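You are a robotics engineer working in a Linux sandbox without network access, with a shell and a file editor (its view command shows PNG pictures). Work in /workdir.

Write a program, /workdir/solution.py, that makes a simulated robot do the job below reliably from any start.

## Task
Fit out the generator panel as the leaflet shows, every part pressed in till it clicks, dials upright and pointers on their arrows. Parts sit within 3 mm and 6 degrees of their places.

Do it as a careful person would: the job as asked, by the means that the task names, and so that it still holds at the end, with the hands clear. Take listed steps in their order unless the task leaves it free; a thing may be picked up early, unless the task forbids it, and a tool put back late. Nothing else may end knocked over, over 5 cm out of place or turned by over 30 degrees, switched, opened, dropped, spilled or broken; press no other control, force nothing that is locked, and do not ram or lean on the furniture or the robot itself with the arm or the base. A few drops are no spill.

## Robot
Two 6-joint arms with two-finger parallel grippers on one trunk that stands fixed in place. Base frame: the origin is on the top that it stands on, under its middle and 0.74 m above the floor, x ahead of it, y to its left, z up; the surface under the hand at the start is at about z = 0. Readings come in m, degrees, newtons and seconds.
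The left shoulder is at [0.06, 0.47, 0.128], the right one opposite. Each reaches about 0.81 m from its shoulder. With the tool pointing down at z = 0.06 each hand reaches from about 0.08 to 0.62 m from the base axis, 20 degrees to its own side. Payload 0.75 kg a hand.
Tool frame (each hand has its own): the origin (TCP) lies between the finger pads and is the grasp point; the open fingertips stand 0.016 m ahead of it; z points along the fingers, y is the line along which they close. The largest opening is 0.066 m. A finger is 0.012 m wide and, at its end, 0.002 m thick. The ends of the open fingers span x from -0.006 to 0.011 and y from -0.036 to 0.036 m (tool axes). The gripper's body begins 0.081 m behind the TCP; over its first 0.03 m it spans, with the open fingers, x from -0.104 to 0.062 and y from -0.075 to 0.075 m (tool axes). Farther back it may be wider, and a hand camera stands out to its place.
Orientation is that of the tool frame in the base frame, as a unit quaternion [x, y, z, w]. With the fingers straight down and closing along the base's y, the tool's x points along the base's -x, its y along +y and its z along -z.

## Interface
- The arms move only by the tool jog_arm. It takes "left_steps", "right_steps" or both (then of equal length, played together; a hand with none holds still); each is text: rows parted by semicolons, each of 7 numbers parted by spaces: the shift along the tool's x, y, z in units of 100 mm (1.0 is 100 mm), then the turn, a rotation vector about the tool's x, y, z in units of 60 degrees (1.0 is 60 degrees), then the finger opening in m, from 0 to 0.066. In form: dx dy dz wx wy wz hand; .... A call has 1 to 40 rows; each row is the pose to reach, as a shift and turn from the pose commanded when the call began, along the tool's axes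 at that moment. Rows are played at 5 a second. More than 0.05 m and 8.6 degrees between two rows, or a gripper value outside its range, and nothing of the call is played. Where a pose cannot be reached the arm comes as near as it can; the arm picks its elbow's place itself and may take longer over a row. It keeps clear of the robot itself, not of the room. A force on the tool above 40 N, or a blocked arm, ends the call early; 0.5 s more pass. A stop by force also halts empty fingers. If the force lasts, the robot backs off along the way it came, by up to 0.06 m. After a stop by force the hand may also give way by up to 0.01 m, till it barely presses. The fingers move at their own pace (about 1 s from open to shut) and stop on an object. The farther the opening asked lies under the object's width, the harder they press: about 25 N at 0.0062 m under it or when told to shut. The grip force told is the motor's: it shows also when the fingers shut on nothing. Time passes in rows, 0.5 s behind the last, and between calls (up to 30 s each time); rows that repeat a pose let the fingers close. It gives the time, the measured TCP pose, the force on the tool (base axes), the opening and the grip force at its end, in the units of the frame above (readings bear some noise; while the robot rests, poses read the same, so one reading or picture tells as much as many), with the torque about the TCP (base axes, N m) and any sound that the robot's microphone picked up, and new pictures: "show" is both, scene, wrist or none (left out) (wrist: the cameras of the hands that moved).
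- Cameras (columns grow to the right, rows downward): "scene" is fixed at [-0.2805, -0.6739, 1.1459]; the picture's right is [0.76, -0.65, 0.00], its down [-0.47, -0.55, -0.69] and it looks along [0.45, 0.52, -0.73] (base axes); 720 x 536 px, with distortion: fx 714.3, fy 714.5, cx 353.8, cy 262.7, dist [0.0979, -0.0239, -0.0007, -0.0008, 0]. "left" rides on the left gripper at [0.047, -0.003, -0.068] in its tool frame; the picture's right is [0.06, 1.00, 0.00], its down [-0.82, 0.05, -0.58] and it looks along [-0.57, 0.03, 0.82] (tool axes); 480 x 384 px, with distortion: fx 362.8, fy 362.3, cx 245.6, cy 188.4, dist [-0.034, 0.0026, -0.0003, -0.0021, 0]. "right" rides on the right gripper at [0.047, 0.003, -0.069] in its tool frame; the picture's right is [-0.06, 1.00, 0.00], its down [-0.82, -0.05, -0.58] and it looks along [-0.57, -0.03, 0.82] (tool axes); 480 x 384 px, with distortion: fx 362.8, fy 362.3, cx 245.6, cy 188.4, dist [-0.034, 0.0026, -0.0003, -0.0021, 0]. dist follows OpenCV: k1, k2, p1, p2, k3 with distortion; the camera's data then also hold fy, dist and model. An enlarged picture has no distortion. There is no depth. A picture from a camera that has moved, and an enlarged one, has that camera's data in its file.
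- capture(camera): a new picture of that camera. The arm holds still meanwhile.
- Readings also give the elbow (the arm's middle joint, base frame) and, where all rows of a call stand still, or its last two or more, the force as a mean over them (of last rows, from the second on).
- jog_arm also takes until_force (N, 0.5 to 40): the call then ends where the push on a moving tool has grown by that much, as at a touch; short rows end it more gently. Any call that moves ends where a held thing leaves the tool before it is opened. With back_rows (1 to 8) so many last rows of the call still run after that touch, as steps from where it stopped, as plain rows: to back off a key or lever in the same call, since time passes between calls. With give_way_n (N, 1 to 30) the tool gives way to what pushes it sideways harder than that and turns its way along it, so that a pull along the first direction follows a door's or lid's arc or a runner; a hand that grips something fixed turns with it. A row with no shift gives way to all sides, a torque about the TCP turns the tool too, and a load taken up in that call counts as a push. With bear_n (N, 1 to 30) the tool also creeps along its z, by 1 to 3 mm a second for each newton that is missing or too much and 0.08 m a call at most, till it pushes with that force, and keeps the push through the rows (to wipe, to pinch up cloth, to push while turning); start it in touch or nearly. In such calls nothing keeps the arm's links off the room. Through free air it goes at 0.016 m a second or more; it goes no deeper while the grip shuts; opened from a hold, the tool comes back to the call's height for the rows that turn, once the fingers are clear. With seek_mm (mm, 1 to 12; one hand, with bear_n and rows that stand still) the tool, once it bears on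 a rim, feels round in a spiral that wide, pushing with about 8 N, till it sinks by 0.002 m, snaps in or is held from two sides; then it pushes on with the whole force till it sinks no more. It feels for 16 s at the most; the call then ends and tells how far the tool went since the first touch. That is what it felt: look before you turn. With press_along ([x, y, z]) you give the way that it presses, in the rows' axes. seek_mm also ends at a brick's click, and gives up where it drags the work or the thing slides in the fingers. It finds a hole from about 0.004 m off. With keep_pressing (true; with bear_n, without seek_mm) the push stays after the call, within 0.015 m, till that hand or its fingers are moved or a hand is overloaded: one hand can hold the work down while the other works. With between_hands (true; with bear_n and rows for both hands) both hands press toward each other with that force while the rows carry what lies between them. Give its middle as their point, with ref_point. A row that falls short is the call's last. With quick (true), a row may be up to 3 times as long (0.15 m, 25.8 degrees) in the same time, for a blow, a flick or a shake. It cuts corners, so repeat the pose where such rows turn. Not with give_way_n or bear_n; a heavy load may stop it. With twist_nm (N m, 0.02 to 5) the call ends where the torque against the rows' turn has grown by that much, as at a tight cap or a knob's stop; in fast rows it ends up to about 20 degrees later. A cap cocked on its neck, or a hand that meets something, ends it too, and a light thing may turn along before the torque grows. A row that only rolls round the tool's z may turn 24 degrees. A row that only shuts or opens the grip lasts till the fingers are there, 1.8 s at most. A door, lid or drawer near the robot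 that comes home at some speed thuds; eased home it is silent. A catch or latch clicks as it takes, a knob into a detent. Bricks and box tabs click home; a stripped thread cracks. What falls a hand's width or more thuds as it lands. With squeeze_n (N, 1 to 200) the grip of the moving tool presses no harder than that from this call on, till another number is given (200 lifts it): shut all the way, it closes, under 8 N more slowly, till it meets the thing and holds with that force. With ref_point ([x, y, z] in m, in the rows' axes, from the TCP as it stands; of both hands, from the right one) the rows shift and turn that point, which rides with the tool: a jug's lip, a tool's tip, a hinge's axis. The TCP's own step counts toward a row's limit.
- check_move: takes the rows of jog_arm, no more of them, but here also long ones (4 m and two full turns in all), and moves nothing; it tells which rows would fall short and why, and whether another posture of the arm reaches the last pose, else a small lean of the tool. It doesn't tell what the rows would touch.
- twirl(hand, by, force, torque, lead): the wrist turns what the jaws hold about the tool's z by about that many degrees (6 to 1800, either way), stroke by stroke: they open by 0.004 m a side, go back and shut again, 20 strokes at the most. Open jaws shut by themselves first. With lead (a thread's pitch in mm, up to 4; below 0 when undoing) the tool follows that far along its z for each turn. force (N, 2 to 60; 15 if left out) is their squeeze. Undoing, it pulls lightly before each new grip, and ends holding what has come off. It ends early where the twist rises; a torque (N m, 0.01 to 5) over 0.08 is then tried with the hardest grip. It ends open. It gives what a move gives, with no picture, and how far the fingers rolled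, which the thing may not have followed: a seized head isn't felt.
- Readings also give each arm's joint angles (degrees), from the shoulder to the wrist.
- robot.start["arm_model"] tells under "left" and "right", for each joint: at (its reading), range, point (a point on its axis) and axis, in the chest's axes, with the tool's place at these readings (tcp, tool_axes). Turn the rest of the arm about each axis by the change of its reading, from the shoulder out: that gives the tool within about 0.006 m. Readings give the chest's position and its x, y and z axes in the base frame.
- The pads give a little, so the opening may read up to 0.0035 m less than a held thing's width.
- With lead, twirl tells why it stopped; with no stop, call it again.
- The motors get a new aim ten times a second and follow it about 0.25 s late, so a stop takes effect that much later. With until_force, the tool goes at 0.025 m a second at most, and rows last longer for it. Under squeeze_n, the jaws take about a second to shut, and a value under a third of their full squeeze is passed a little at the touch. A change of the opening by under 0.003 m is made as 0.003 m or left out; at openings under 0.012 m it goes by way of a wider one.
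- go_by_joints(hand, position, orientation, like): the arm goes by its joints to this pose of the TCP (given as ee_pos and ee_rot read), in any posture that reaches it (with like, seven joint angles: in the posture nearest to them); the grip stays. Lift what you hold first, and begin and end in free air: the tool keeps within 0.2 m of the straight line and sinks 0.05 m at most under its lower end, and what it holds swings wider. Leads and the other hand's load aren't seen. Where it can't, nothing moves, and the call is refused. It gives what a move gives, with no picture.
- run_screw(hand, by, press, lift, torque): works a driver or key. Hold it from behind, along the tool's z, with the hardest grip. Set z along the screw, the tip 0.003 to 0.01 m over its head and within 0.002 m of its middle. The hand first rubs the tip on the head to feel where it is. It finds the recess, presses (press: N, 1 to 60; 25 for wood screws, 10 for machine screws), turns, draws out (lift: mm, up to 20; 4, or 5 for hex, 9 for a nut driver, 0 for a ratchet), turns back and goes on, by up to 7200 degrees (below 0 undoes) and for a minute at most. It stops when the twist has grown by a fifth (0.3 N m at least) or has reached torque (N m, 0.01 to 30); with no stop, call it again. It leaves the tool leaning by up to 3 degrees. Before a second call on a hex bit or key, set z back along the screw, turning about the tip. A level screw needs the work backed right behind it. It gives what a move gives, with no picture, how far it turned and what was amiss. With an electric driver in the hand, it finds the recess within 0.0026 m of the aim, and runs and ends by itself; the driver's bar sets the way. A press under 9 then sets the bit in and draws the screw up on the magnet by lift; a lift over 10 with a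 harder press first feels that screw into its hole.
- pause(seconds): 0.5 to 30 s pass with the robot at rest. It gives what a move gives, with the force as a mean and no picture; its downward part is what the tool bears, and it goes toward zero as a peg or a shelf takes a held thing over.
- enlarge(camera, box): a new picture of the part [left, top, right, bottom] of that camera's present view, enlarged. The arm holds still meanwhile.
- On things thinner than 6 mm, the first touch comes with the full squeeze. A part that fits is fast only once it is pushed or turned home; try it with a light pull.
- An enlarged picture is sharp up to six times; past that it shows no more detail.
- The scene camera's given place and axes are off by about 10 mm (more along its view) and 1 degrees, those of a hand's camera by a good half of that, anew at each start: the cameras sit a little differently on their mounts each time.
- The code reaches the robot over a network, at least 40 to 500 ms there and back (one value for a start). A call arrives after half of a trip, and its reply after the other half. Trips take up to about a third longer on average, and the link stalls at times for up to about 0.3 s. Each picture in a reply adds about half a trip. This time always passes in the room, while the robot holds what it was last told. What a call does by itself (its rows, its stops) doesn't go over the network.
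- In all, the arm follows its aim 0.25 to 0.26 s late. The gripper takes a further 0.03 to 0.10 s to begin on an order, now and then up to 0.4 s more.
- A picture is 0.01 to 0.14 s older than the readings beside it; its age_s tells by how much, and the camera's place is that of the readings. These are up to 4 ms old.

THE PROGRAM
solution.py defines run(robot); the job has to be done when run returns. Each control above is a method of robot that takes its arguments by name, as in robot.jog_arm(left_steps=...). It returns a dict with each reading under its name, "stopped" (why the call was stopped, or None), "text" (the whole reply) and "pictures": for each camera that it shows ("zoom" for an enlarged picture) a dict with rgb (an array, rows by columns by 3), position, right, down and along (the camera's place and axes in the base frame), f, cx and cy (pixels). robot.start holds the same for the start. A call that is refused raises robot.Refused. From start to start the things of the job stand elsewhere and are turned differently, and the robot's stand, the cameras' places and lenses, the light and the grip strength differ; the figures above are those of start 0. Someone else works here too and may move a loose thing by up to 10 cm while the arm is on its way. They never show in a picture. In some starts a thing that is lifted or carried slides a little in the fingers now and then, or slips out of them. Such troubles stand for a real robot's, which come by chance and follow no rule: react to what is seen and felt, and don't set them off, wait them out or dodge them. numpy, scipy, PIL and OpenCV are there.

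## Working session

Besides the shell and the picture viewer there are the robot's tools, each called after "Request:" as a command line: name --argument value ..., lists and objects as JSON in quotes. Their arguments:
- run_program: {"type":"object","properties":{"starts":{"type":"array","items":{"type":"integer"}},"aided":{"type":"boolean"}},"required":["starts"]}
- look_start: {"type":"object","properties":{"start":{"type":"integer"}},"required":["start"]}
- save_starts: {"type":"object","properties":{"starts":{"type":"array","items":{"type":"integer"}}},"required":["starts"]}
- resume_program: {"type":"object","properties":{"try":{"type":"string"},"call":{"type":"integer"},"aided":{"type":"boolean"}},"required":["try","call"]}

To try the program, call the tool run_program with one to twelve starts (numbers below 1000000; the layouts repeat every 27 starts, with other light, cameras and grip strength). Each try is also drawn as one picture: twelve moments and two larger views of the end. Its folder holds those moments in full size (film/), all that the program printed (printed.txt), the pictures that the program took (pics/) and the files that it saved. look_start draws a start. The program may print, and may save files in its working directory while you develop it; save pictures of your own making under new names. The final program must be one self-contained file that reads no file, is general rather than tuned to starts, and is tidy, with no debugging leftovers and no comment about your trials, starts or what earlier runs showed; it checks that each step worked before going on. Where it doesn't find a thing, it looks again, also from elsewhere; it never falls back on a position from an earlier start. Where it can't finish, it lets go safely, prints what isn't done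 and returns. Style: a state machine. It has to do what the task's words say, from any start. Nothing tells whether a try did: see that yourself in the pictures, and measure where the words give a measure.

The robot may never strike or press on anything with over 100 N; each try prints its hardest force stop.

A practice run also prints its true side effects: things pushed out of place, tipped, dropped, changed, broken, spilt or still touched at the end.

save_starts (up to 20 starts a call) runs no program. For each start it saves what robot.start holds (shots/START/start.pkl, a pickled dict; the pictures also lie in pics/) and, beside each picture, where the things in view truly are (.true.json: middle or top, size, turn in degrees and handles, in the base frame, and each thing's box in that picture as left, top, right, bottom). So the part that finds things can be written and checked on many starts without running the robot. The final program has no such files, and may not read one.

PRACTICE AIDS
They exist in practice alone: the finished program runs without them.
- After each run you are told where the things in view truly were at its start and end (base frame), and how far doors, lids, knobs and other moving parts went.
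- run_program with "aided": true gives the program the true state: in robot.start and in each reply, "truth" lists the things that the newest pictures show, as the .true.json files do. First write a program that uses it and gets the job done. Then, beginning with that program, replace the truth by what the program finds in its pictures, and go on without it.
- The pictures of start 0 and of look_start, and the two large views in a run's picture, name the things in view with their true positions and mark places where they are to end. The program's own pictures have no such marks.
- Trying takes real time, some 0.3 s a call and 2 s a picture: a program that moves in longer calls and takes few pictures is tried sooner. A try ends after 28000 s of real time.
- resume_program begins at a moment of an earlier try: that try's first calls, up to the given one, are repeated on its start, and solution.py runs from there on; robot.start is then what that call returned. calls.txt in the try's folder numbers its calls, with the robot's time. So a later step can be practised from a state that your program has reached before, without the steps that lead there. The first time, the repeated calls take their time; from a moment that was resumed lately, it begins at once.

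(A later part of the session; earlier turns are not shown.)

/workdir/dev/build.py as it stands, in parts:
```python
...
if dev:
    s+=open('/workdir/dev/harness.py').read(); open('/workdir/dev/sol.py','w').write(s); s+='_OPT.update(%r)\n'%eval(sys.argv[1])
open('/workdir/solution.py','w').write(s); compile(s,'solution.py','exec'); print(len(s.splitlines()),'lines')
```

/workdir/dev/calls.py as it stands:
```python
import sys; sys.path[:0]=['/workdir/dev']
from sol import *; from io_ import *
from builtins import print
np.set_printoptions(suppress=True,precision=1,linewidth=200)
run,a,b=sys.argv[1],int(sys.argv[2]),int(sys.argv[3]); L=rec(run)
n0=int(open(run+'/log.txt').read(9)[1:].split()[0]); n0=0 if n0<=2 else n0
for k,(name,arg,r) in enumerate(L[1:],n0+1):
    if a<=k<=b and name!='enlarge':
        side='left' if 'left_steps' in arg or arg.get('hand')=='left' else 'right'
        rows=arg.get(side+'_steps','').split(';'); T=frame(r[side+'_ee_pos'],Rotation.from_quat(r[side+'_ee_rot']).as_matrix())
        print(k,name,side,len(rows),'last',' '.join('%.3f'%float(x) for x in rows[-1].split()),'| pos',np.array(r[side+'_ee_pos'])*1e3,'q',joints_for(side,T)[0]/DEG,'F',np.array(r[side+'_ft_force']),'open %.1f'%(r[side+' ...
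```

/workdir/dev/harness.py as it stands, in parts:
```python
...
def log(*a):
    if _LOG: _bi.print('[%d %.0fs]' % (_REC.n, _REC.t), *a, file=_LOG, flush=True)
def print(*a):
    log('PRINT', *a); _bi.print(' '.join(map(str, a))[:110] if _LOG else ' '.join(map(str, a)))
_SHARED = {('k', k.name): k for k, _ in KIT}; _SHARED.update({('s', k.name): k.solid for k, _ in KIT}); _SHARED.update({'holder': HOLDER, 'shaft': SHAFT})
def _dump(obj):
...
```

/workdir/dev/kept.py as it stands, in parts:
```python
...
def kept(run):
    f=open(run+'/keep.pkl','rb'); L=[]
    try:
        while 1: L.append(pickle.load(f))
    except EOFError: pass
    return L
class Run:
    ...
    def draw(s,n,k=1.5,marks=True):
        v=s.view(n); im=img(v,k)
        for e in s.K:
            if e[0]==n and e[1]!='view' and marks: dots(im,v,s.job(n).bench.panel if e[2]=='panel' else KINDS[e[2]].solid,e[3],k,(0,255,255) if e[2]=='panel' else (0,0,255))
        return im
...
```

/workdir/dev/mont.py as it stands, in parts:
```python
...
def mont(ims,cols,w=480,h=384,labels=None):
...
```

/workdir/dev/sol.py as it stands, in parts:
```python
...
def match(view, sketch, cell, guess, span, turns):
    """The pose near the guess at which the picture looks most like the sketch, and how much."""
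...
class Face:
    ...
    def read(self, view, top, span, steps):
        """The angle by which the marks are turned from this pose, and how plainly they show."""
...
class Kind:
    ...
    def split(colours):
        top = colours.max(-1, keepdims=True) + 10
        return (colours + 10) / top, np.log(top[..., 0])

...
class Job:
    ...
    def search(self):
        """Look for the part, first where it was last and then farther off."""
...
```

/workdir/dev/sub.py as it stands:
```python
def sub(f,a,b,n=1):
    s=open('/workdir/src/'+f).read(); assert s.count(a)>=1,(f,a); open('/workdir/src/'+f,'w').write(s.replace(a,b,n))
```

Request:
run_program --starts '[0,3,10,14,22]'

```text
start 0: the program ran to its end; ended at 3012 s after 1592 calls; force stops 5, the hardest at 46 N; side effects: none; picture: runs/027_start0/film.png
truly, at the start (base frame, m): generator panel middle [0.24, 0.128, 0.033], turned 179.0 degrees; square speed meter middle [0.43, 0.423, 0.02], turned -36.0 degrees; round oil gauge middle [0.443, -0.134, 0.02], turned -105.0 degrees; alarm buzzer middle [0.278, 0.352, 0.017], turned 99.0 degrees; red mushroom button middle [0.265, -0.169, 0.024], turned 39.0 degrees; panel bulb middle [0.182, 0.301, 0.007], turned 164.0 degrees; panel bulb middle [0.311, -0.058, 0.007], turned -119.0 degrees; panel bulb middle [0.453, 0.178, 0.007], turned 123.0 degrees; panel bulb middle [0.332, 0.28, 0.007], turned -160.0 degrees; white lamp lens middle [0.236, -0.078, 0.014], turned 117.0 degrees; green lamp lens middle [0.416, 0.282, 0.014], turned 5.0 degrees; orange lamp lens middle [0.362, -0.158, 0.014], turned 8.0 degrees; red lamp lens middle [0.302, 0.444, 0.014], turned -50.0 degrees; blue push button middle [0.415, -0.03, 0.013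], turned -25.0 degrees; green push button middle [0.569, 0.459, 0.013], turned -81.0 degrees; red push button middle [0.199, -0.148, 0.013], turned 158.0 degrees
truly, at the end (base frame, m): generator panel middle [0.24, 0.128, 0.033], turned 179.0 degrees; square speed meter middle [0.357, 0.065, 0.044], turned 179.0 degrees; round oil gauge middle [0.281, 0.067, 0.044], turned 178.0 degrees; alarm buzzer middle [0.209, 0.068, 0.049], turned 52.0 degrees; red mushroom button middle [0.127, 0.07, 0.056], turned -53.0 degrees; panel bulb middle [0.368, 0.131, 0.064], turned -168.0 degrees; white lamp lens middle [0.368, 0.131, 0.067], turned 145.0 degrees; green lamp lens middle [0.313, 0.132, 0.067], turned -162.0 degrees; orange lamp lens middle [0.362, -0.158, 0.014], turned 8.0 degrees; red lamp lens middle [0.203, 0.135, 0.067], turned 113.0 degrees; blue push button middle [0.369, 0.191, 0.049], turned 147.0 degrees; green push button middle [0.316, 0.199, 0.062], turned 2.0 degrees; red push button middle [0.199, -0.148, 0.013], turned 158.0 degrees; yellow push button middle [0.408, 0.499, 0.013], turned -111.0 degrees; black pointer knob middle [0.345, 0.376, 0.009], turned -169.0 degrees; grey pointer knob middle [0.624, -0.171, 0.009], turned -178.0 degrees
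Trouble: the bulb does not show where it was
Trouble: the bulb does not show where it was
Trouble: the bulb did not click in
Trouble: the bulb did not click in
Trouble: the left arm was halted: out of reach
Trouble: the bulb did not click in
Trouble: the bulb was not found
Trouble: it found no way there; nothing moved
Trouble: it found no way there; nothing moved
Trouble: it found no way there; nothing moved
Trouble: it found no way there; nothing moved
Trouble: the bulb sits too far askew in the fingers
Trouble: the green button did not click in
Trouble: the green button sits too far askew in the fingers
Trouble: the green button sits too far askew in the fingers

start 3: the program ran to its end; ended at 2282 s after 1257 calls; force stops 2, the hardest at 44 N; side effects: none; picture: runs/027_start3/film.png
truly, at the start (base frame, m): generator panel middle [0.32, 0.11, 0.033], turned -90.0 degrees; square speed meter middle [0.553, 0.396, 0.02], turned -63.0 degrees; round oil gauge middle [0.6, -0.208, 0.02], turned 121.0 degrees; alarm buzzer middle [0.262, 0.424, 0.017], turned -90.0 degrees; red mushroom button middle [0.365, -0.105, 0.024], turned 70.0 degrees; panel bulb middle [0.131, 0.265, 0.007], turned 169.0 degrees; panel bulb middle [0.299, -0.203, 0.007], turned -51.0 degrees; panel bulb middle [0.202, 0.352, 0.007], turned 116.0 degrees; panel bulb middle [0.458, 0.055, 0.007], turned -91.0 degrees; white lamp lens middle [0.124, 0.048, 0.014], turned -135.0 degrees; green lamp lens middle [0.552, 0.47, 0.014], turned -111.0 degrees; orange lamp lens middle [0.464, -0.109, 0.014], turned -79.0 degrees; red lamp lens middle [0.358, 0.462, 0.014], turned -156.0 degrees; blue push button middle [0.144, -0.021, 0.013], turned 100.0 degrees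; green push button middle [0.265, 0.339, 0.013], turned 37.0 degrees; red push button middle [0.029, -0.134, 0.013], turned -12.0 degrees
truly, at the end (base frame, m): generator panel middle [0.319, 0.11, 0.033], turned -90.0 degrees; square speed meter middle [0.379, 0.229, 0.044], turned -90.0 degrees; round oil gauge middle [0.379, 0.153, 0.044], turned -90.0 degrees; alarm buzzer middle [0.379, 0.081, 0.049], turned 151.0 degrees; red mushroom button middle [0.38, -0.001, 0.056], turned 87.0 degrees; panel bulb middle [0.302, 0.213, 0.058], turned 7.0 degrees; panel bulb middle [0.313, 0.183, 0.064], turned 24.0 degrees; panel bulb middle [0.29, 0.151, 0.059], turned -51.0 degrees; white lamp lens middle [0.312, 0.238, 0.067], turned -59.0 degrees; green lamp lens middle [0.552, 0.47, 0.014], turned -111.0 degrees; orange lamp lens middle [0.464, -0.109, 0.014], turned -79.0 degrees; red lamp lens middle [0.358, 0.462, 0.014], turned -156.0 degrees; blue push button middle [0.252, 0.238, 0.049], turned -45.0 degrees; green push button middle [0.253, 0.183, 0.049], turned 162.0 degrees; red push button middle [0.029, -0.134, 0.013], turned -12.0 degrees; yellow push button middle [0.253, 0.073, 0.049], turned 20.0 degrees
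Trouble: the oil gauge sits too far askew in the fingers
Trouble: the bulb did not click in
Trouble: the bulb does not show where it was
Trouble: the bulb does not show where it was
Trouble: the bulb did not click in
Trouble: the bulb did not click in
Trouble: the bulb sits too far askew in the fingers
Trouble: the bulb did not click in
Trouble: the fingers cannot get at the bulb
Trouble: the fingers cannot get at the bulb
Trouble: the fingers cannot get at the bulb
Trouble: the fingers cannot get at the bulb
Trouble: the fingers cannot get at the bulb
Trouble: the fingers cannot get at the bulb
Trouble: the fingers cannot get at the bulb
Trouble: the fingers cannot get at the bulb
Trouble: the fingers cannot get at the bulb
Trouble: the fingers cannot get at the bulb
Trouble: the fingers cannot get at the bulb
Trouble: the fingers cannot get at the bulb
Trouble: the fingers cannot get at the bulb
Trouble: the fingers cannot get at the bulb
Trouble: the fingers cannot get at the bulb
Trouble: the fingers cannot get at the bulb
Trouble: the fingers cannot get at the bulb
Trouble: the fingers cannot get at the bulb
Trouble: the fingers cannot get at the bulb
Trouble: the fingers cannot get at the bulb
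Trouble: the blue button does not show where it was
Trouble: the red button does not show where it was
Trouble: the red button does not show where it was
Trouble: the red button does not show where it was
Trouble: the red button does not show where it was
Trouble: the red button does not show where it was
Trouble: the red button does not show where it was
Trouble: the red button does not show where it was
Trouble: the red button does not show where it was
Trouble: the red button does not show where it was
Trouble: the grey knob sits too far askew in the fingers
Not done: bulb at [-72.5, -5.0] mm on the panel
Not done: green lens at [-72.5, -5.0] mm on the panel
Not done: bulb at [-17.5, -5.0] mm on the panel
Not done: orange lens at [-17.5, -5.0] mm on the panel
Not done: bulb at [37.5, -5.0] mm on the panel
Not done: red lens at [37.5, -5.0] mm on the panel
Not done: red button at [-17.5, -65.0] mm on the panel

start 10: the program ran to its end; ended at 3012 s after 1504 calls; force stops 3, the hardest at 48 N; side effects: none; picture: runs/027_start10/film.png
truly, at the start (base frame, m): generator panel middle [0.261, 0.108, 0.033], turned -92.0 degrees; square speed meter middle [0.426, 0.427, 0.02], turned -121.0 degrees; round oil gauge middle [0.448, -0.161, 0.02], turned -77.0 degrees; alarm buzzer middle [0.572, 0.411, 0.017], turned 128.0 degrees; red mushroom button middle [0.242, -0.146, 0.024], turned 119.0 degrees; panel bulb middle [0.305, 0.427, 0.007], turned 166.0 degrees; panel bulb middle [0.287, -0.23, 0.007], turned -120.0 degrees; panel bulb middle [0.155, 0.299, 0.007], turned 167.0 degrees; panel bulb middle [0.222, -0.208, 0.007], turned 16.0 degrees; white lamp lens middle [0.152, -0.093, 0.014], turned 168.0 degrees; green lamp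 lens middle [0.269, 0.474, 0.014], turned -63.0 degrees; orange lamp lens middle [0.01, -0.17, 0.014], turned 174.0 degrees; red lamp lens middle [0.035, 0.211, 0.014], turned -59.0 degrees; blue push button middle [0.311, -0.116, 0.013], turned -15.0 degrees; green push button middle [0.413, 0.13, 0.013], turned -38.0 degrees; yellow push button middle [0.39, 0.338, 0.013], turned 15.0 degrees
truly, at the end (base frame, m): generator panel middle [0.261, 0.108, 0.033], turned -92.0 degrees; square speed meter middle [0.325, 0.224, 0.044], turned -92.0 degrees; round oil gauge middle [0.322, 0.148, 0.044], turned -97.0 degrees; alarm buzzer middle [0.32, 0.076, 0.049], turned 97.0 degrees; red mushroom button middle [0.317, -0.006, 0.056], turned -168.0 degrees; panel bulb middle [0.305, 0.427, 0.007], turned 166.0 degrees; panel bulb middle [0.287, -0.23, 0.007], turned -120.0 degrees; panel bulb middle [0.229, -0.186, 0.006], turned -16.0 degrees; white lamp lens middle [0.152, -0.093, 0.014], turned 168.0 degrees; green lamp lens middle [0.269, 0.474, 0.014], turned -63.0 degrees; orange lamp lens middle [0.01, -0.17, 0.014], turned 174.0 degrees; red lamp lens middle [0.035, 0.211, 0.014], turned -59.0 degrees; blue push button middle [0.199, 0.238, 0.049], turned -101.0 degrees; green push button middle [0.197, 0.183, 0.049], turned -176.0 degrees; red push button middle [0.196, 0.128, 0.049], turned 92.0 degrees; yellow push button middle [0.39, 0.338, 0.013], turned 15.0 degrees
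Trouble: the bulb does not show where it was
Trouble: the bulb does not show where it was
Trouble: the bulb does not show where it was
Trouble: the bulb does not show where it was
Trouble: the bulb does not show where it was
Trouble: the bulb does not show where it was
Trouble: the bulb does not show where it was
Trouble: the bulb does not show where it was
Trouble: the bulb does not show where it was
Trouble: the bulb does not show where it was
Trouble: the bulb does not show where it was
Trouble: the bulb does not show where it was
Trouble: the bulb does not show where it was
Trouble: the bulb does not show where it was
Trouble: the bulb does not show where it was
Trouble: the bulb does not show where it was
Trouble: the bulb does not show where it was
Trouble: the bulb does not show where it was
Trouble: the bulb does not show where it was
Trouble: the bulb does not show where it was
Trouble: the bulb does not show where it was
Trouble: the bulb does not show where it was
Trouble: the bulb does not show where it was
Trouble: the bulb does not show where it was
Trouble: the bulb does not show where it was
Trouble: the bulb does not show where it was
Trouble: the bulb does not show where it was
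Trouble: the bulb does not show where it was
Trouble: the bulb does not show where it was
Trouble: the bulb does not show where it was
Trouble: the bulb does not show where it was
Trouble: the bulb does not show where it was
Trouble: the bulb does not show where it was
Trouble: the bulb does not show where it was
Trouble: the bulb does not show where it was
Trouble: the bulb does not show where it was
Trouble: the blue button sits too far askew in the fingers
Trouble: the blue button sits too far askew in the fingers
Trouble: the blue button sits too far askew in the fingers
Trouble: the red button did not click in
Trouble: the red button was not found
Trouble: the red button was not found

start 14: the program ran to its end; ended at 3004 s after 1795 calls; force stops 4, the hardest at 46 N; side effects: none; picture: runs/027_start14/film.png
truly, at the start (base frame, m): generator panel middle [0.32, 0.11, 0.033], turned -90.0 degrees; square speed meter middle [0.436, 0.347, 0.02], turned 133.0 degrees; round oil gauge middle [0.28, -0.212, 0.02], turned 165.0 degrees; alarm buzzer middle [0.293, 0.351, 0.017], turned -171.0 degrees; red mushroom button middle [0.42, -0.145, 0.024], turned 39.0 degrees; panel bulb middle [0.47, 0.27, 0.007], turned 105.0 degrees; panel bulb middle [0.186, 0.027, 0.007], turned -163.0 degrees; panel bulb middle [0.257, 0.399, 0.007], turned -40.0 degrees; panel bulb middle [0.549, -0.185, 0.007], turned 16.0 degrees; white lamp lens middle [0.61, -0.179, 0.014], turned -173.0 degrees; green lamp lens middle [0.458, 0.489, 0.014], turned -60.0 degrees; orange lamp lens middle [0.27, -0.139, 0.014], turned -90.0 degrees; red lamp lens middle [0.516, 0.397, 0.014], turned 158.0 degrees; blue push button middle [0.148, -0.136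, 0.013], turned 17.0 degrees; green push button middle [0.111, 0.115, 0.013], turned -85.0 degrees; red push button middle [0.495, -0.171, 0.013], turned -154.0 degrees
truly, at the end (base frame, m): generator panel middle [0.32, 0.11, 0.033], turned -90.0 degrees; square speed meter middle [0.38, 0.228, 0.044], turned -91.0 degrees; round oil gauge middle [0.38, 0.152, 0.044], turned -88.0 degrees; alarm buzzer middle [0.38, 0.08, 0.049], turned -6.0 degrees; red mushroom button middle [0.38, -0.002, 0.056], turned 24.0 degrees; panel bulb middle [0.314, 0.238, 0.064], turned 140.0 degrees; panel bulb middle [0.186, 0.027, 0.007], turned -163.0 degrees; green lamp lens middle [0.316, 0.18, 0.071], turned -104.0 degrees; orange lamp lens middle [0.27, -0.139, 0.014], turned -90.0 degrees; red lamp lens middle [0.516, 0.397, 0.014], turned 158.0 degrees; blue push button middle [0.257, 0.244, 0.061], turned 139.0 degrees; green push button middle [0.111, 0.115, 0.013], turned -85.0 degrees; red push button middle [0.495, -0.171, 0.013], turned -154.0 degrees; yellow push button middle [0.164, 0.175, 0.013], turned -91.0 degrees; black pointer knob middle [0.462, 0.042, 0.009], turned -66.0 degrees; grey pointer knob middle [0.467, 0.194, 0.009], turned -135.0 degrees
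Trouble: the oil gauge does not show where it was
Trouble: the bulb did not click in
Trouble: the fingers cannot get at the bulb
Trouble: the fingers cannot get at the bulb
Trouble: the fingers cannot get at the bulb
Trouble: the fingers cannot get at the bulb
Trouble: the fingers cannot get at the bulb
Trouble: the fingers cannot get at the bulb
Trouble: the fingers cannot get at the bulb
Trouble: the fingers cannot get at the bulb
Trouble: the fingers cannot get at the bulb
Trouble: the fingers cannot get at the bulb
Trouble: the fingers cannot get at the bulb
Trouble: the fingers cannot get at the bulb
Trouble: the fingers cannot get at the bulb
Trouble: the fingers cannot get at the bulb
Trouble: the fingers cannot get at the bulb
Trouble: the fingers cannot get at the bulb
Trouble: the fingers cannot get at the bulb
Trouble: the fingers cannot get at the bulb
Trouble: the white lens did not click in
Trouble: the white lens was not found
Trouble: the white lens was not found
Trouble: the white lens was not found
Trouble: the green lens did not click in
Trouble: the green lens was not found
Trouble: the green lens was not found
Trouble: the green lens was not found
Trouble: the panel does not show where it was
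Trouble: the panel does not show where it was
Trouble: the panel does not show where it was
Trouble: the panel does not show where it was
Trouble: the panel does not show where it was
Trouble: the panel does not show where it was
Trouble: the panel does not show where it was
Trouble: the panel does not show where it was
Trouble: the panel does not show where it was

start 22: the program ran to its end; ended at 3059 s after 1770 calls; force stops 3, the hardest at 50 N; side effects: none; picture: runs/027_start22/film.png
truly, at the start (base frame, m): generator panel middle [0.288, 0.142, 0.033], turned -90.0 degrees; square speed meter middle [0.452, 0.369, 0.02], turned -34.0 degrees; round oil gauge middle [0.577, -0.223, 0.02], turned -150.0 degrees; alarm buzzer middle [0.276, 0.342, 0.017], turned 74.0 degrees; red mushroom button middle [0.461, -0.055, 0.024], turned 44.0 degrees; panel bulb middle [0.321, 0.389, 0.007], turned 97.0 degrees; panel bulb middle [0.383, -0.117, 0.007], turned -179.0 degrees; panel bulb middle [0.47, 0.439, 0.007], turned 67.0 degrees; panel bulb middle [0.46, -0.15, 0.007], turned 110.0 degrees; white lamp lens middle [0.174, -0.143, 0.014], turned -173.0 degrees; green lamp lens middle [0.429, 0.15, 0.014], turned -36.0 degrees; orange lamp lens middle [0.295, -0.212, 0.014], turned 165.0 degrees; red lamp lens middle [0.517, 0.481, 0.014], turned 62.0 degrees; blue push button middle [0.279, -0.101, 0.013], turned 172.0 degrees; green push button middle [0.436, 0.293, 0.013], turned 104.0 degrees; red push button middle [0.06, -0.069, 0.013], turned 25.0 degrees
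truly, at the end (base frame, m): generator panel middle [0.288, 0.142, 0.033], turned -90.0 degrees; square speed meter middle [0.348, 0.26, 0.044], turned -90.0 degrees; round oil gauge middle [0.348, 0.184, 0.044], turned -90.0 degrees; red mushroom button middle [0.348, 0.03, 0.056], turned -32.0 degrees; panel bulb middle [0.29, 0.242, 0.058], turned -4.0 degrees; panel bulb middle [0.278, 0.249, 0.063], turned -179.0 degrees; panel bulb middle [0.282, 0.27, 0.064], turned -128.0 degrees; white lamp lens middle [0.174, -0.143, 0.014], turned -173.0 degrees; green lamp lens middle [0.429, 0.15, 0.014], turned -36.0 degrees; orange lamp lens middle [0.295, -0.212, 0.014], turned 165.0 degrees; red lamp lens middle [0.517, 0.481, 0.014], turned 62.0 degrees; blue push button middle [0.279, -0.101, 0.013], turned 172.0 degrees; green push button middle [0.436, 0.293, 0.013], turned 104.0 degrees; red push button middle [0.06, -0.069, 0.013], turned 25.0 degrees; yellow push button middle [0.409, 0.439, 0.013], turned -73.0 degrees; black pointer knob middle [0.279, 0.41, 0.009], turned -77.0 degrees
Trouble: the left arm was halted: stopped in row 4 (left hand): the held thing left the tool; the commanded po
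Trouble: the panel does not show where it was
Trouble: the panel does not show where it was
Trouble: the panel does not show where it was
Trouble: the panel does not show where it was
Trouble: the bulb does not show where it was
Trouble: the bulb did not click in
Trouble: the bulb did not click in
Trouble: the bulb sits too far askew in the fingers
Trouble: the bulb did not click in
Trouble: the fingers cannot get at the bulb
Trouble: the bulb does not show where it was
Trouble: the bulb does not show where it was
Trouble: the bulb does not show where it was
Trouble: the bulb does not show where it was
Trouble: the bulb does not show where it was
Trouble: the fingers cannot get at the bulb
Trouble: the bulb does not show where it was
Trouble: the bulb does not show where it was
Trouble: the bulb does not show where it was
Trouble: the bulb does not show where it was
Trouble: the bulb does not show where it was
Trouble: the bulb does not show where it was
Trouble: the bulb does not show where it was
Trouble: the bulb does not show where it was
Trouble: the bulb was not found
Trouble: the bulb was not found
Trouble: the bulb was not found
```

```bash
cd /workdir
python3 - <<'E'
s=open('/workdir/dev/harness.py').read()
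s=s.replace("""    log('PRINT', *a); _bi.print(' '.join(map(str, a))[:110] if _LOG else ' '.join(map(str, a)))""","""    log('PRINT', *a)
    if not _LOG or not str(a[0]).startswith('Trouble'): _bi.print(*a)""")
open('/workdir/dev/harness.py','w').write(s)
E
for s in 0 3 10 14 22; do echo "== $s"; grep -E "pressed 20|pushed|at mouth" runs/027_start$s/log.txt | wc -l; tail -1 runs/027_start$s/log.txt; done; grep -nE "Trouble|== choose" runs/027_start0/log.txt | awk '{k=$0; sub(/.*s\] /,"",k); sub(/ cpu.*/,"",k); if(k!=p) print $0; p=k}' | cut -c1-110
```

```text
== 0
59
[1588 3012s] real 4175 s, cpu 186 s, 259 MB
== 3
45
[1257 2282s] real 3084 s, cpu 148 s, 256 MB
== 10
36
[1504 3012s] real 3719 s, cpu 221 s, 256 MB
== 14
30
[1795 3004s] real 4031 s, cpu 279 s, 261 MB
== 22
26
[1770 3059s] real 4142 s, cpu 318 s, 278 MB
46:[100 239s] == choose speed meter cpu 35
71:[137 316s] == choose oil gauge cpu 37
96:[179 393s] == choose buzzer cpu 40
118:[214 460s] == choose mushroom button cpu 42
136:[241 509s] == choose bulb cpu 44
166:[291 600s] PRINT Trouble: the bulb does not show where it was
168:[294 605s] == choose bulb cpu 51
197:[338 680s] PRINT Trouble: the bulb does not show where it was
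199:[341 686s] == choose bulb cpu 55
303:[541 1037s] PRINT Trouble: the bulb did not click in
305:[544 1042s] == choose bulb cpu 69
344:[612 1156s] PRINT Trouble: the bulb did not click in
346:[615 1160s] == choose bulb cpu 74
378:[669 1270s] PRINT Trouble: the left arm was halted: out of reach
383:[680 1290s] == choose bulb cpu 81
417:[741 1415s] PRINT Trouble: the bulb did not click in
419:[744 1419s] == choose bulb cpu 86
510:[892 1750s] PRINT Trouble: the bulb was not found
512:[894 1753s] == choose bulb cpu 125
585:[1027 2008s] PRINT Trouble: it found no way there; nothing moved
599:[1041 2034s] == choose bulb cpu 144
625:[1085 2116s] PRINT Trouble: the bulb sits too far askew in the fingers
630:[1095 2133s] == choose bulb cpu 149
698:[1214 2342s] == choose white lens cpu 162
716:[1240 2382s] == choose green lens cpu 164
734:[1268 2435s] == choose red lens cpu 166
752:[1297 2489s] == choose blue button cpu 167
796:[1378 2632s] == choose green button cpu 172
832:[1438 2750s] PRINT Trouble: the green button did not click in
834:[1441 2755s] == choose green button cpu 176
854:[1468 2795s] PRINT Trouble: the green button sits too far askew in the fingers
859:[1478 2812s] == choose green button cpu 180
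877:[1508 2867s] PRINT Trouble: the green button sits too far askew in the fingers
882:[1518 2884s] == choose green button cpu 183
```

```bash
cd /workdir && cat > dev/ins.py <<'E'
# one line per insertion attempt
import sys,re
pat=sys.argv[1]
for run in sys.argv[2:]:
    on=False; row=''; lean=''
    for l in open(run+'/log.txt'):
        m=re.match(r'\[(\d+) \d+s\] (.*)',l)
        if not m: continue
        n,t=m.groups(); t=re.sub(r'\[ +','[',re.sub(' +',' ',t)); t=re.sub(r'(\.\d)\d+',r'\1',t) if not t.startswith(('hold','panel','verify')) else t
        v=re.search(r'\[(.*?)\]',t); v=[float(x) for x in v.group(1).split()] if v and not t.startswith(('study','leg','PRINT',' <')) else None
        if t.startswith('leg'): lean=re.search(r'(left|right) lean \S+',t).group(0).replace(' lean','')
        if t.startswith('== insert') and re.search(pat,t): on=True; row='%s %s %s %s:'%(run[-7:],n,' '.join(t.split()[2:-2]),lean)
        elif on and t.startswith(('== choose','== set_down')): on=False; print(row)
        elif on:
            if t.startswith('hold'): row+=' h%s(%.1f,%.1f,%.0f)'%(t.split()[3][1:],v[0],v[2],v[4])
            if t.startswith('panel'): row+=' p%s(%.1f,%.1f)'%(t.split()[2][1:],v[0],v[1])
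            if t.startswith('at mouth'): row+=' M(%.1f,%.1f,%.1f)'%tuple(v[:3])
            if t.startswith('pressed'): row+=' P%s%s:%s'%(t.split()[1],'!' if 'True' in t else '',t.split()[4])
            if t.startswith('pushed'): row+=' PUSH%s'%('!' if 'True' in t else '')
            if t.startswith('verify'): row+=' v%s(%.1f,%.1f,%.1f)'%(t.split()[3][1:],*v[:3])
            if t.startswith('face'): row+=' f%s/%s'%(t.split()[1],t.split()[3])
            if 'passed its limit' in t: row+=' STOP'
            if t.startswith('PRINT'): row+=' <<'+t[15:50]+'>>'
E
python3 dev/ins.py bulb runs/027_start{0,3,14,22} | cut -c1-330
```

```text
_start0 306 bulb left 0: h.82(0.1,-0.3,0) p.85(-0.6,0.7) h.89(-0.1,0.4,0) p.85(0.4,-0.3) M(0.2,0.8,0.4) P20:-2.3 v.79(-0.0,0.1,0.3) PUSH! v.84(0.0,0.1,-0.8)
_start0 404 bulb left 0: h.61(1.5,0.4,7) p.85(-0.3,0.1) h.70(-1.9,1.0,-4) p.82(-0.1,0.0) M(0.0,-0.1,-0.2) P20:-4.0 v.87(-0.1,0.1,1.1) PUSH! v.81(-0.2,0.3,-0.3)
_start0 493 bulb left 0: h.79(-6.2,-0.1,-16) p.92(-0.5,-0.2) h.62(0.6,-0.9,-0) p.82(0.2,-0.1) M(-0.1,-0.2,0.4) P20:-2.3 v.58(-0.6,1.2,1.6) PUSH v.53(1.3,2.0,2.0) PUSH v.52(1.3,1.5,1.8) PUSH v.43(1.1,1.2,0.6) <<the bulb did not click in>>
_start0 598 bulb left 0: h.69(0.3,-0.5,-22) p.92(-0.7,-0.2) h.80(-1.6,0.9,-2) p.81(0.5,-0.2) M(0.3,-0.5,0.4) P20:-1.3 v.79(0.2,0.4,-3.8) <<the bulb did not click in>>
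_start0 719 bulb left 0: h.90(0.0,0.2,0) p.88(-0.6,-0.1) h.83(-0.1,0.1,-0) p.86(0.1,-0.1) M(4.5,4.6,-1.9) h.75(-15.1,0.3,-30) p.77(0.1,0.0) M(-0.6,-0.8,0.4) P20:-7.1 v.62(-0.6,-0.1,3.3) <<the bulb did not click in>>
_start0 1009 bulb left 0: h.90(-0.1,0.6,0) p.84(-0.7,-0.4) h.61(1.2,0.1,5) p.81(0.1,0.0) M(-1.9,1.8,-6.5) P20:11.7 h.69(-1.7,-0.1,22) p.77(-0.1,0.0) M(-0.4,2.1,-3.7) <<it found no way there; nothing move>> <<it found no way there; nothing move>> <<it found no way there; nothing move>> <<it found no way there; nothing move>>
_start0 1080 bulb left 0: h.79(-1.2,1.8,-0) p.91(0.1,-1.0) h.84(12.6,-5.8,5) p.90(0.1,-0.0) <<the bulb sits too far askew in the >>
_start0 1189 bulb left 0: h.69(1.2,1.1,7) p.93(-0.7,-0.4) h.61(-2.0,1.9,-2) p.89(0.2,0.1) M(-0.3,0.3,0.3) P20:-7.1 v.79(-0.5,-0.3,-1.0) STOP PUSH! v.84(0.1,0.1,-1.2)
_start3 337 bulb left 0: h.87(0.0,0.3,1) p.77(0.1,-0.8) h.81(0.0,0.1,0) p.80(0.3,-0.3) M(0.2,-0.3,1.2) P20!:-4.7 v.83(-0.2,0.1,-0.8)
_start3 411 bulb left 0: h.76(-0.6,1.3,0) p.84(0.1,-1.3) h.82(-0.5,1.4,0) p.86(0.2,0.2) M(-0.5,0.2,0.2) P20:-11.5 v.48(0.3,-0.4,-2.1) PUSH v.55(0.7,0.0,4.8) STOP PUSH v.60(2.5,-0.1,6.3) STOP PUSH v.60(3.0,0.0,9.2) <<the bulb did not click in>>
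_start3 514 bulb left 15: h.65(0.6,-1.8,1) p.80(-1.5,0.8) h.62(-0.8,3.3,2) p.80(-0.4,0.9) M(-0.1,-0.0,-1.8) P20:-3.3 v.78(-0.4,-0.5,0.7) <<the bulb did not click in>>
_start3 616 bulb left 0: h.80(0.0,-0.3,-0) p.81(-0.4,-0.8) h.83(-0.1,1.0,1) p.79(0.0,0.2) M(-1.2,1.4,-6.4) P20:11.3 h.70(-3.7,6.2,-1) p.82(-0.3,-0.2) M(0.7,0.3,-0.2) P20:-9.3 v.83(-0.1,-0.0,-1.0) <<the bulb did not click in>>
_start3 723 bulb left 0: h.90(0.2,-1.2,-1) p.84(-0.5,-0.5) h.94(-0.3,0.9,0) p.84(0.2,-0.1) M(-1.0,1.3,-5.8) P20:9.7 h.81(-2.0,-11.1,-1) p.87(-0.3,0.1) <<the bulb sits too far askew in the >>
_start3 758 bulb left 0: h.81(0.4,-2.0,-1) p.84(-0.8,-0.5) h.84(-0.2,1.0,1) p.82(0.4,-0.2) M(-0.7,1.2,-7.2) P20:8.3 h.78(2.3,3.9,-17) p.84(-0.1,0.1) M(0.2,0.2,-0.2) P20:-9.0 v.89(-0.2,0.1,-0.2) <<the bulb did not click in>>
start14 320 bulb left 0: h.84(0.0,0.1,0) p.78(-1.0,-1.1) h.87(-0.1,0.4,0) p.81(-0.3,0.4) M(0.9,0.5,0.3) P20:-3.7 v.40(1.5,-0.5,4.6) <<the bulb did not click in>>
start14 394 bulb left 0: h.93(0.0,-0.1,-0) p.77(-1.2,-0.8) h.93(0.4,-0.8,-0) p.82(-0.0,0.3) M(0.0,-0.4,0.0) P20!:-3.9 v.87(0.1,0.2,-0.5)
start14 466 bulb left 0: h.84(0.1,0.3,0) p.81(-1.0,-0.8) h.94(-0.4,1.1,0) p.88(-0.1,-0.1) M(0.2,-0.5,1.0) P20:-4.3 v.80(0.1,0.2,-0.2) PUSH! v.82(0.5,0.2,-0.3)
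start22 527 bulb left 0: h.86(0.3,-0.9,0) p.81(-0.1,-1.2) h.83(-0.2,0.7,0) p.90(-0.0,-0.1) M(-0.3,0.4,1.1) P20:-5.1 v.77(-0.5,0.3,-0.9) STOP PUSH v.83(-0.2,0.4,-0.3) STOP PUSH v.76(-0.1,0.4,0.3) STOP PUSH v.77(-0.2,0.5,-0.1) <<the bulb did not click in>>
start22 633 bulb left 0: h.63(0.1,-0.5,-1) p.78(-0.4,-1.4) h.66(1.3,-0.0,3) p.93(0.2,0.2) M(-0.4,3.0,-2.3) h.74(-9.4,2.3,-2) p.82(0.6,-0.2) M(0.2,-0.1,-0.6) P20:-2.1 v.79(-0.4,0.3,0.1) <<the bulb did not click in>>
start22 692 bulb left 0: h.86(0.2,0.1,1) p.81(0.2,-1.0) h.86(-0.0,0.2,0) p.87(-0.1,-0.4) M(-0.8,1.6,-3.5) P20:8.4 h.73(-3.8,-7.2,7) p.83(0.1,0.2) <<the bulb sits too far askew in the >>
start22 729 bulb left 0: h.91(0.3,-0.9,-0) p.71(-0.5,-1.5) h.88(-0.0,0.1,0) p.87(0.2,0.0) M(-0.6,1.4,-3.1) P20:9.1 h.66(1.3,4.9,13) p.91(0.6,0.2) M(0.1,0.7,-0.2) P20:3.7 P30:-9.3 v.81(-0.8,0.6,-1.1) <<the bulb did not click in>>
start22 1441 bulb left 0: h.85(0.2,1.6,1) p.89(-0.5,-1.2) h.77(0.1,-0.2,0) p.76(0.2,0.1) M(0.6,0.2,0.0) P20:-8.6 v.72(-0.3,0.2,-0.5) PUSH! v.70(0.1,-0.1,-0.1)
```

```bash
cd /workdir && for p in "0 493 530" "3 405 432" "14 316 340" "22 523 548"; do set -- $p; awk -v a=$2 -v b=$3 '{n=substr($1,2)+0; if(n>=a&&n<=b&&($3=="hold"||$3=="verify"||$3=="pressed"||$3=="pushed"||$3=="<"))print}' runs/027_start$1/log.txt | cut -c1-130; echo; done
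```

```text
[493 955s] hold 1 share 0.81 [-1.09  0.05  2.05  0.03  1.16 -0.  ] opening 11.8
[496 962s] hold 28 share 0.79 [ -6.24   0.17  -0.07   0.16 -16.12   0.02] opening 11.8
[499 966s] hold 1 share 0.62 [ 0.56 -0.05 -0.9  -0.13 -0.19 -0.04] opening 11.8
[504 976s] pressed 20 False short -2.3 [ 1.43  5.01  2.47  1.91  0.48 -0.24]
[508 981s] verify False share 0.58 [-0.62  1.24  1.58  0.65  0.76  0.08]
[515 994s] pushed False [-12.06  18.15  -2.67   5.77   3.75  -0.17]
[519 999s] verify False share 0.53 [1.31 1.99 2.02 0.46 0.17 0.12]
[526 1013s] pushed False [-1.37  1.11 14.49  1.06  0.75  0.08]
[530 1018s] verify False share 0.52 [ 1.26  1.53  1.75  0.91 -0.2   0.14]

[411 784s] hold 28 share 0.87 [-8.93  0.54 10.73  0.24 -3.24  0.01] opening 11.8
[414 793s] hold 1 share 0.76 [-0.6   0.99  1.31 -1.73  0.25 -0.09] opening 11.8
[417 796s] hold 1 share 0.82 [-0.52  0.1   1.45 -0.48  0.37 -0.02] opening 11.8
[422 806s] pressed 20 False short -11.5 [-1.79  6.66 11.34  2.08  1.76  0.19]
[426 810s] verify False share 0.48 [ 0.29 -0.42 -2.06  0.76  0.58 -0.02]

[320 558s] hold 1 share 0.90 [-0.73  0.09 -0.12 -0.28  0.43  0.  ] opening 11.9
[322 560s] hold 1 share 0.84 [ 0.01  0.06  0.13 -0.13  0.3   0.  ] opening 11.9
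[325 563s] hold 1 share 0.87 [-0.12 -0.03  0.37  0.06  0.16 -0.  ] opening 11.9
[330 571s] pressed 20 False short -3.7 [0.26 2.8  3.79 1.11 0.56 0.21]
[334 574s] verify False share 0.40 [ 1.54 -0.53  4.59  0.84 -0.26  0.4 ]

[527 860s] hold 1 share 0.79 [-1.47  0.27  2.72  0.17  0.99 -0.  ] opening 11.6
[530 866s] hold 1 share 0.86 [ 0.33 -0.04 -0.9  -0.25  0.19  0.01] opening 11.6
[533 869s] hold 1 share 0.83 [-0.17  0.05  0.73 -0.    0.35  0.  ] opening 11.6
[538 878s] pressed 20 False short -5.1 [0.51 0.44 5.09 0.02 0.12 0.1 ]
[539 878s]    < jog_arm heard: snap
[542 881s] verify False share 0.77 [-0.46  0.32 -0.87  0.94 -0.07  0.12]
[548 889s]    < jog_arm stopped in row 6 (left hand): the force on the tool passed its limit at 48 N (the readings are from after 
```

```bash
cd /workdir && cat > dev/kk.py <<'E'
# kk.py run:n,n,.. run:n.. -> zoomed crops round the fingertips (prefix f for the full view)
from kept import *
ims=[];lab=[]; full=sys.argv[1]=='f'; args=sys.argv[1+full:]
for a in args:
    r,ns=a.split(':'); R=Run(glob.glob('/workdir/runs/%s_start%s'%tuple(r.split('_')))[0])
    for n in map(int,ns.split(',')):
        n=min(R.V,key=lambda k:abs(k-n)); im=R.draw(n,1 if full else 2); ims.append(im if full else im[150:510,320:680]); lab.append('%s:%d'%(r,n))
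cv2.imwrite('/workdir/v/m.jpg',mont(ims,3 if full else 4,480 if full else 360,384 if full else 360,lab),[cv2.IMWRITE_JPEG_QUALITY,88])
E
python3 dev/kk.py 027_0:493,496,499,508 027_3:411,417,426,437 027_14:320,325,334 027_0:519
```

```text
(no output)
```

View /workdir/v/m.jpg

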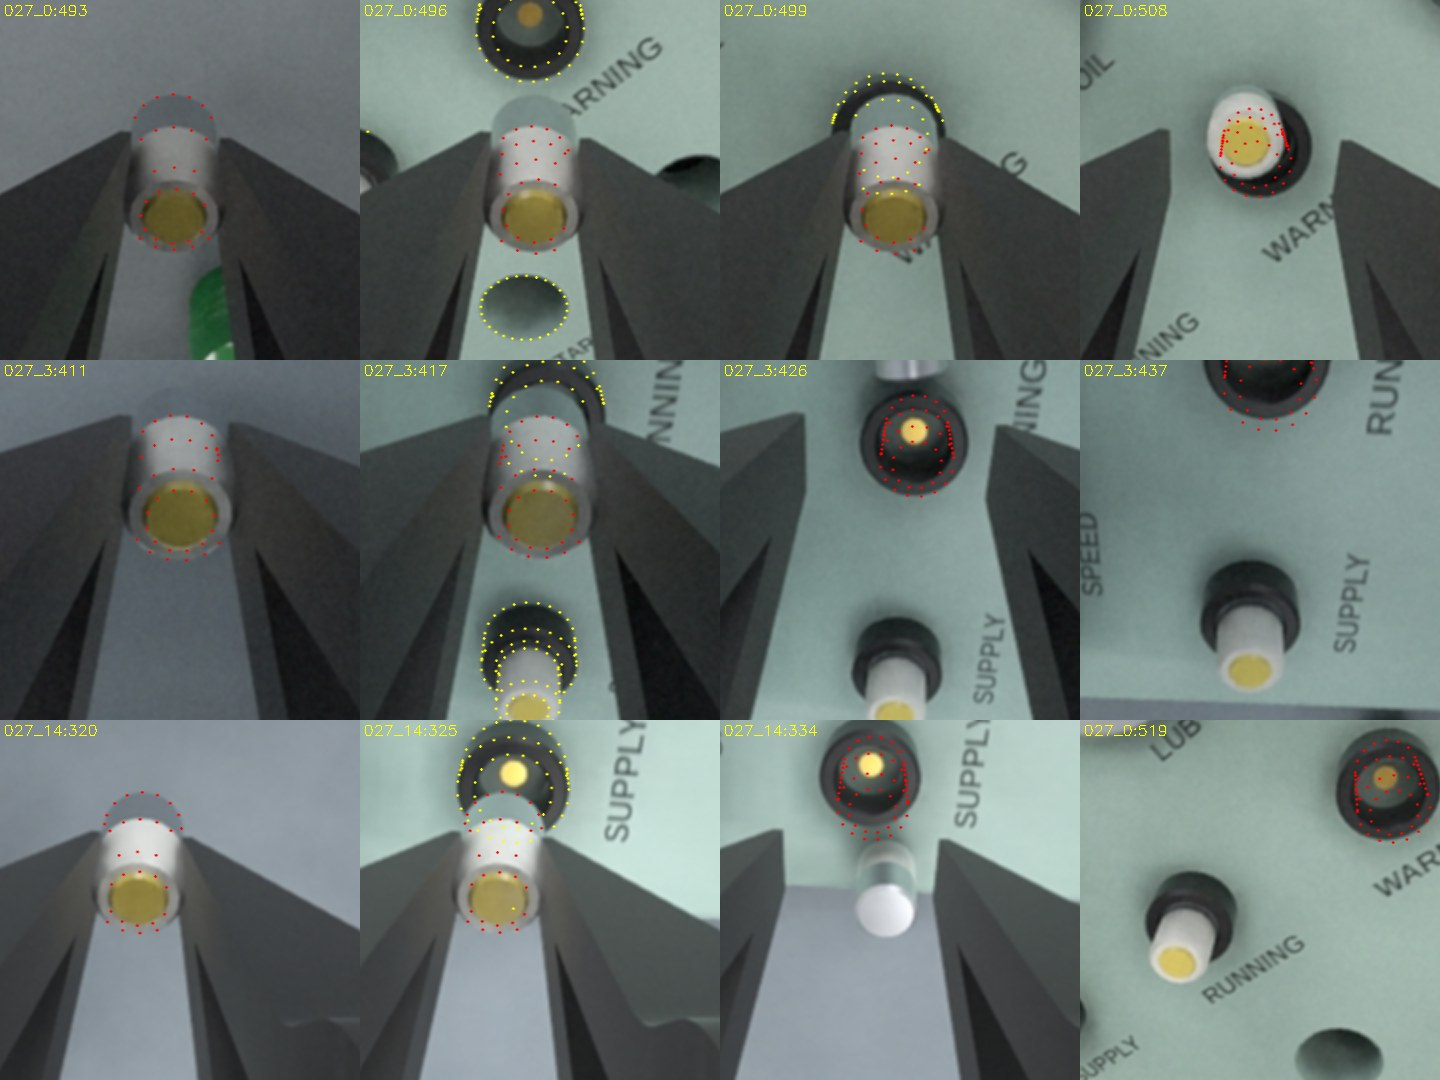

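```bash
cd /workdir && for s in 0 3 10 14 22; do grep -B2 -E "does not show where" runs/027_start$s/log.txt | grep -E "confirm|panel share" | cut -c1-100 | sed "s/^/$s /" | awk 'NR<=5 || NR%8==0'; done
```

```text
0 [291 600s] confirm share 0.56 paint 0.15 [-1.73 -2.66  0.07  0.   -0.   -1.48]
0 [338 680s] confirm share 0.05 paint 0.10 [-1.42 -2.76 -0.06 -0.   -0.   -0.94]
3 [470 887s] confirm share 0.76 paint 0.19 [-1.02  0.06 -0.31  0.    0.    0.94]
3 [477 901s] confirm share 0.77 paint 0.19 [-2.38 -0.79 -0.09  0.    0.   -1.87]
3 [894 1615s] confirm share 0.34 paint 0.25 [-0.93 -0.33 -2.42  0.01  0.   -1.9 ]
3 [1021 1835s] confirm share 0.42 paint 0.06 [ 0.31 -0.9  -0.31  0.    0.    1.55]
3 [1030 1855s] confirm share 0.46 paint 0.06 [ 0.07 -0.46 -0.9  -0.   -0.    2.43]
3 [1057 1917s] confirm share 0.44 paint 0.05 [ 0.17 -1.08 -0.68  0.   -0.    2.1 ]
10 [289 558s] confirm share 0.73 paint 0.09 [ 1.43  0.69 -0.75  0.   -0.   -0.45]
10 [302 589s] confirm share 0.79 paint 0.09 [ 1.68  0.52 -0.81  0.   -0.   -1.06]
10 [315 620s] confirm share 0.81 paint 0.08 [ 1.52  1.17 -0.67 -0.    0.   -1.19]
10 [328 651s] confirm share 0.79 paint 0.09 [ 1.65  0.68 -0.68 -0.    0.    0.05]
10 [337 672s] confirm share 0.82 paint 0.10 [-0.87 -0.51 -0.4   0.01 -0.   -1.07]
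10 [376 767s] confirm share 0.69 paint 0.07 [ 1.75  0.6  -0.73 -0.    0.    0.14]
10 [471 994s] confirm share 0.76 paint 0.08 [ 1.47  0.86 -0.47  0.   -0.   -0.14]
10 [566 1224s] confirm share 0.77 paint 0.08 [ 1.49  0.45 -0.64  0.   -0.   -1.25]
10 [665 1470s] confirm share 0.79 paint 0.09 [ 1.83  0.62 -0.46  0.   -0.   -0.49]
14 [136 270s] confirm share 0.79 paint 0.20 [ 0.28  0.15  0.12 -0.02  0.01  0.  ]
14 [1536 2626s] panel share 0.32 [ 0.4   0.42 -0.55 -0.11 -0.07  0.33]
14 [1565 2669s] panel share 0.38 [-1.39 -0.61  2.54  0.26  0.13 -0.21]
14 [1590 2704s] panel share 0.36 [-1.38  0.32 -1.51 -0.25 -0.33 -0.42]
14 [1615 2737s] panel share 0.43 [-0.87  0.1  -0.1  -0.25 -0.03 -0.08]
14 [1715 2889s] panel share 0.39 [-1.2  -0.04 -1.15 -0.06  0.   -0.49]
22 [289 515s] panel share 0.00 [0. 0. 0. 0. 0. 0.]
22 [315 548s] panel share 0.00 [0. 0. 0. 0. 0. 0.]
22 [339 579s] panel share 0.00 [0. 0. 0. 0. 0. 0.]
22 [369 629s] panel share 0.00 [0. 0. 0. 0. 0. 0.]
22 [412 690s] confirm share 0.03 paint 0.08 [-1.2   0.61  0.15  0.    0.   -0.52]
22 [999 1633s] confirm share 0.50 paint 0.07 [ 0.39 -1.64 -0.22  0.   -0.   -1.21]
22 [1344 2253s] confirm share 0.30 paint 0.29 [ 2.48  0.98  0.22 -0.    0.    1.94]
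```

```bash
cd /workdir && python3 dev/kk.py f 027_0:291,338 027_3:470,894,1021 027_10:289 027_14:136,1536 027_22:289
```

```text
(no output)
```

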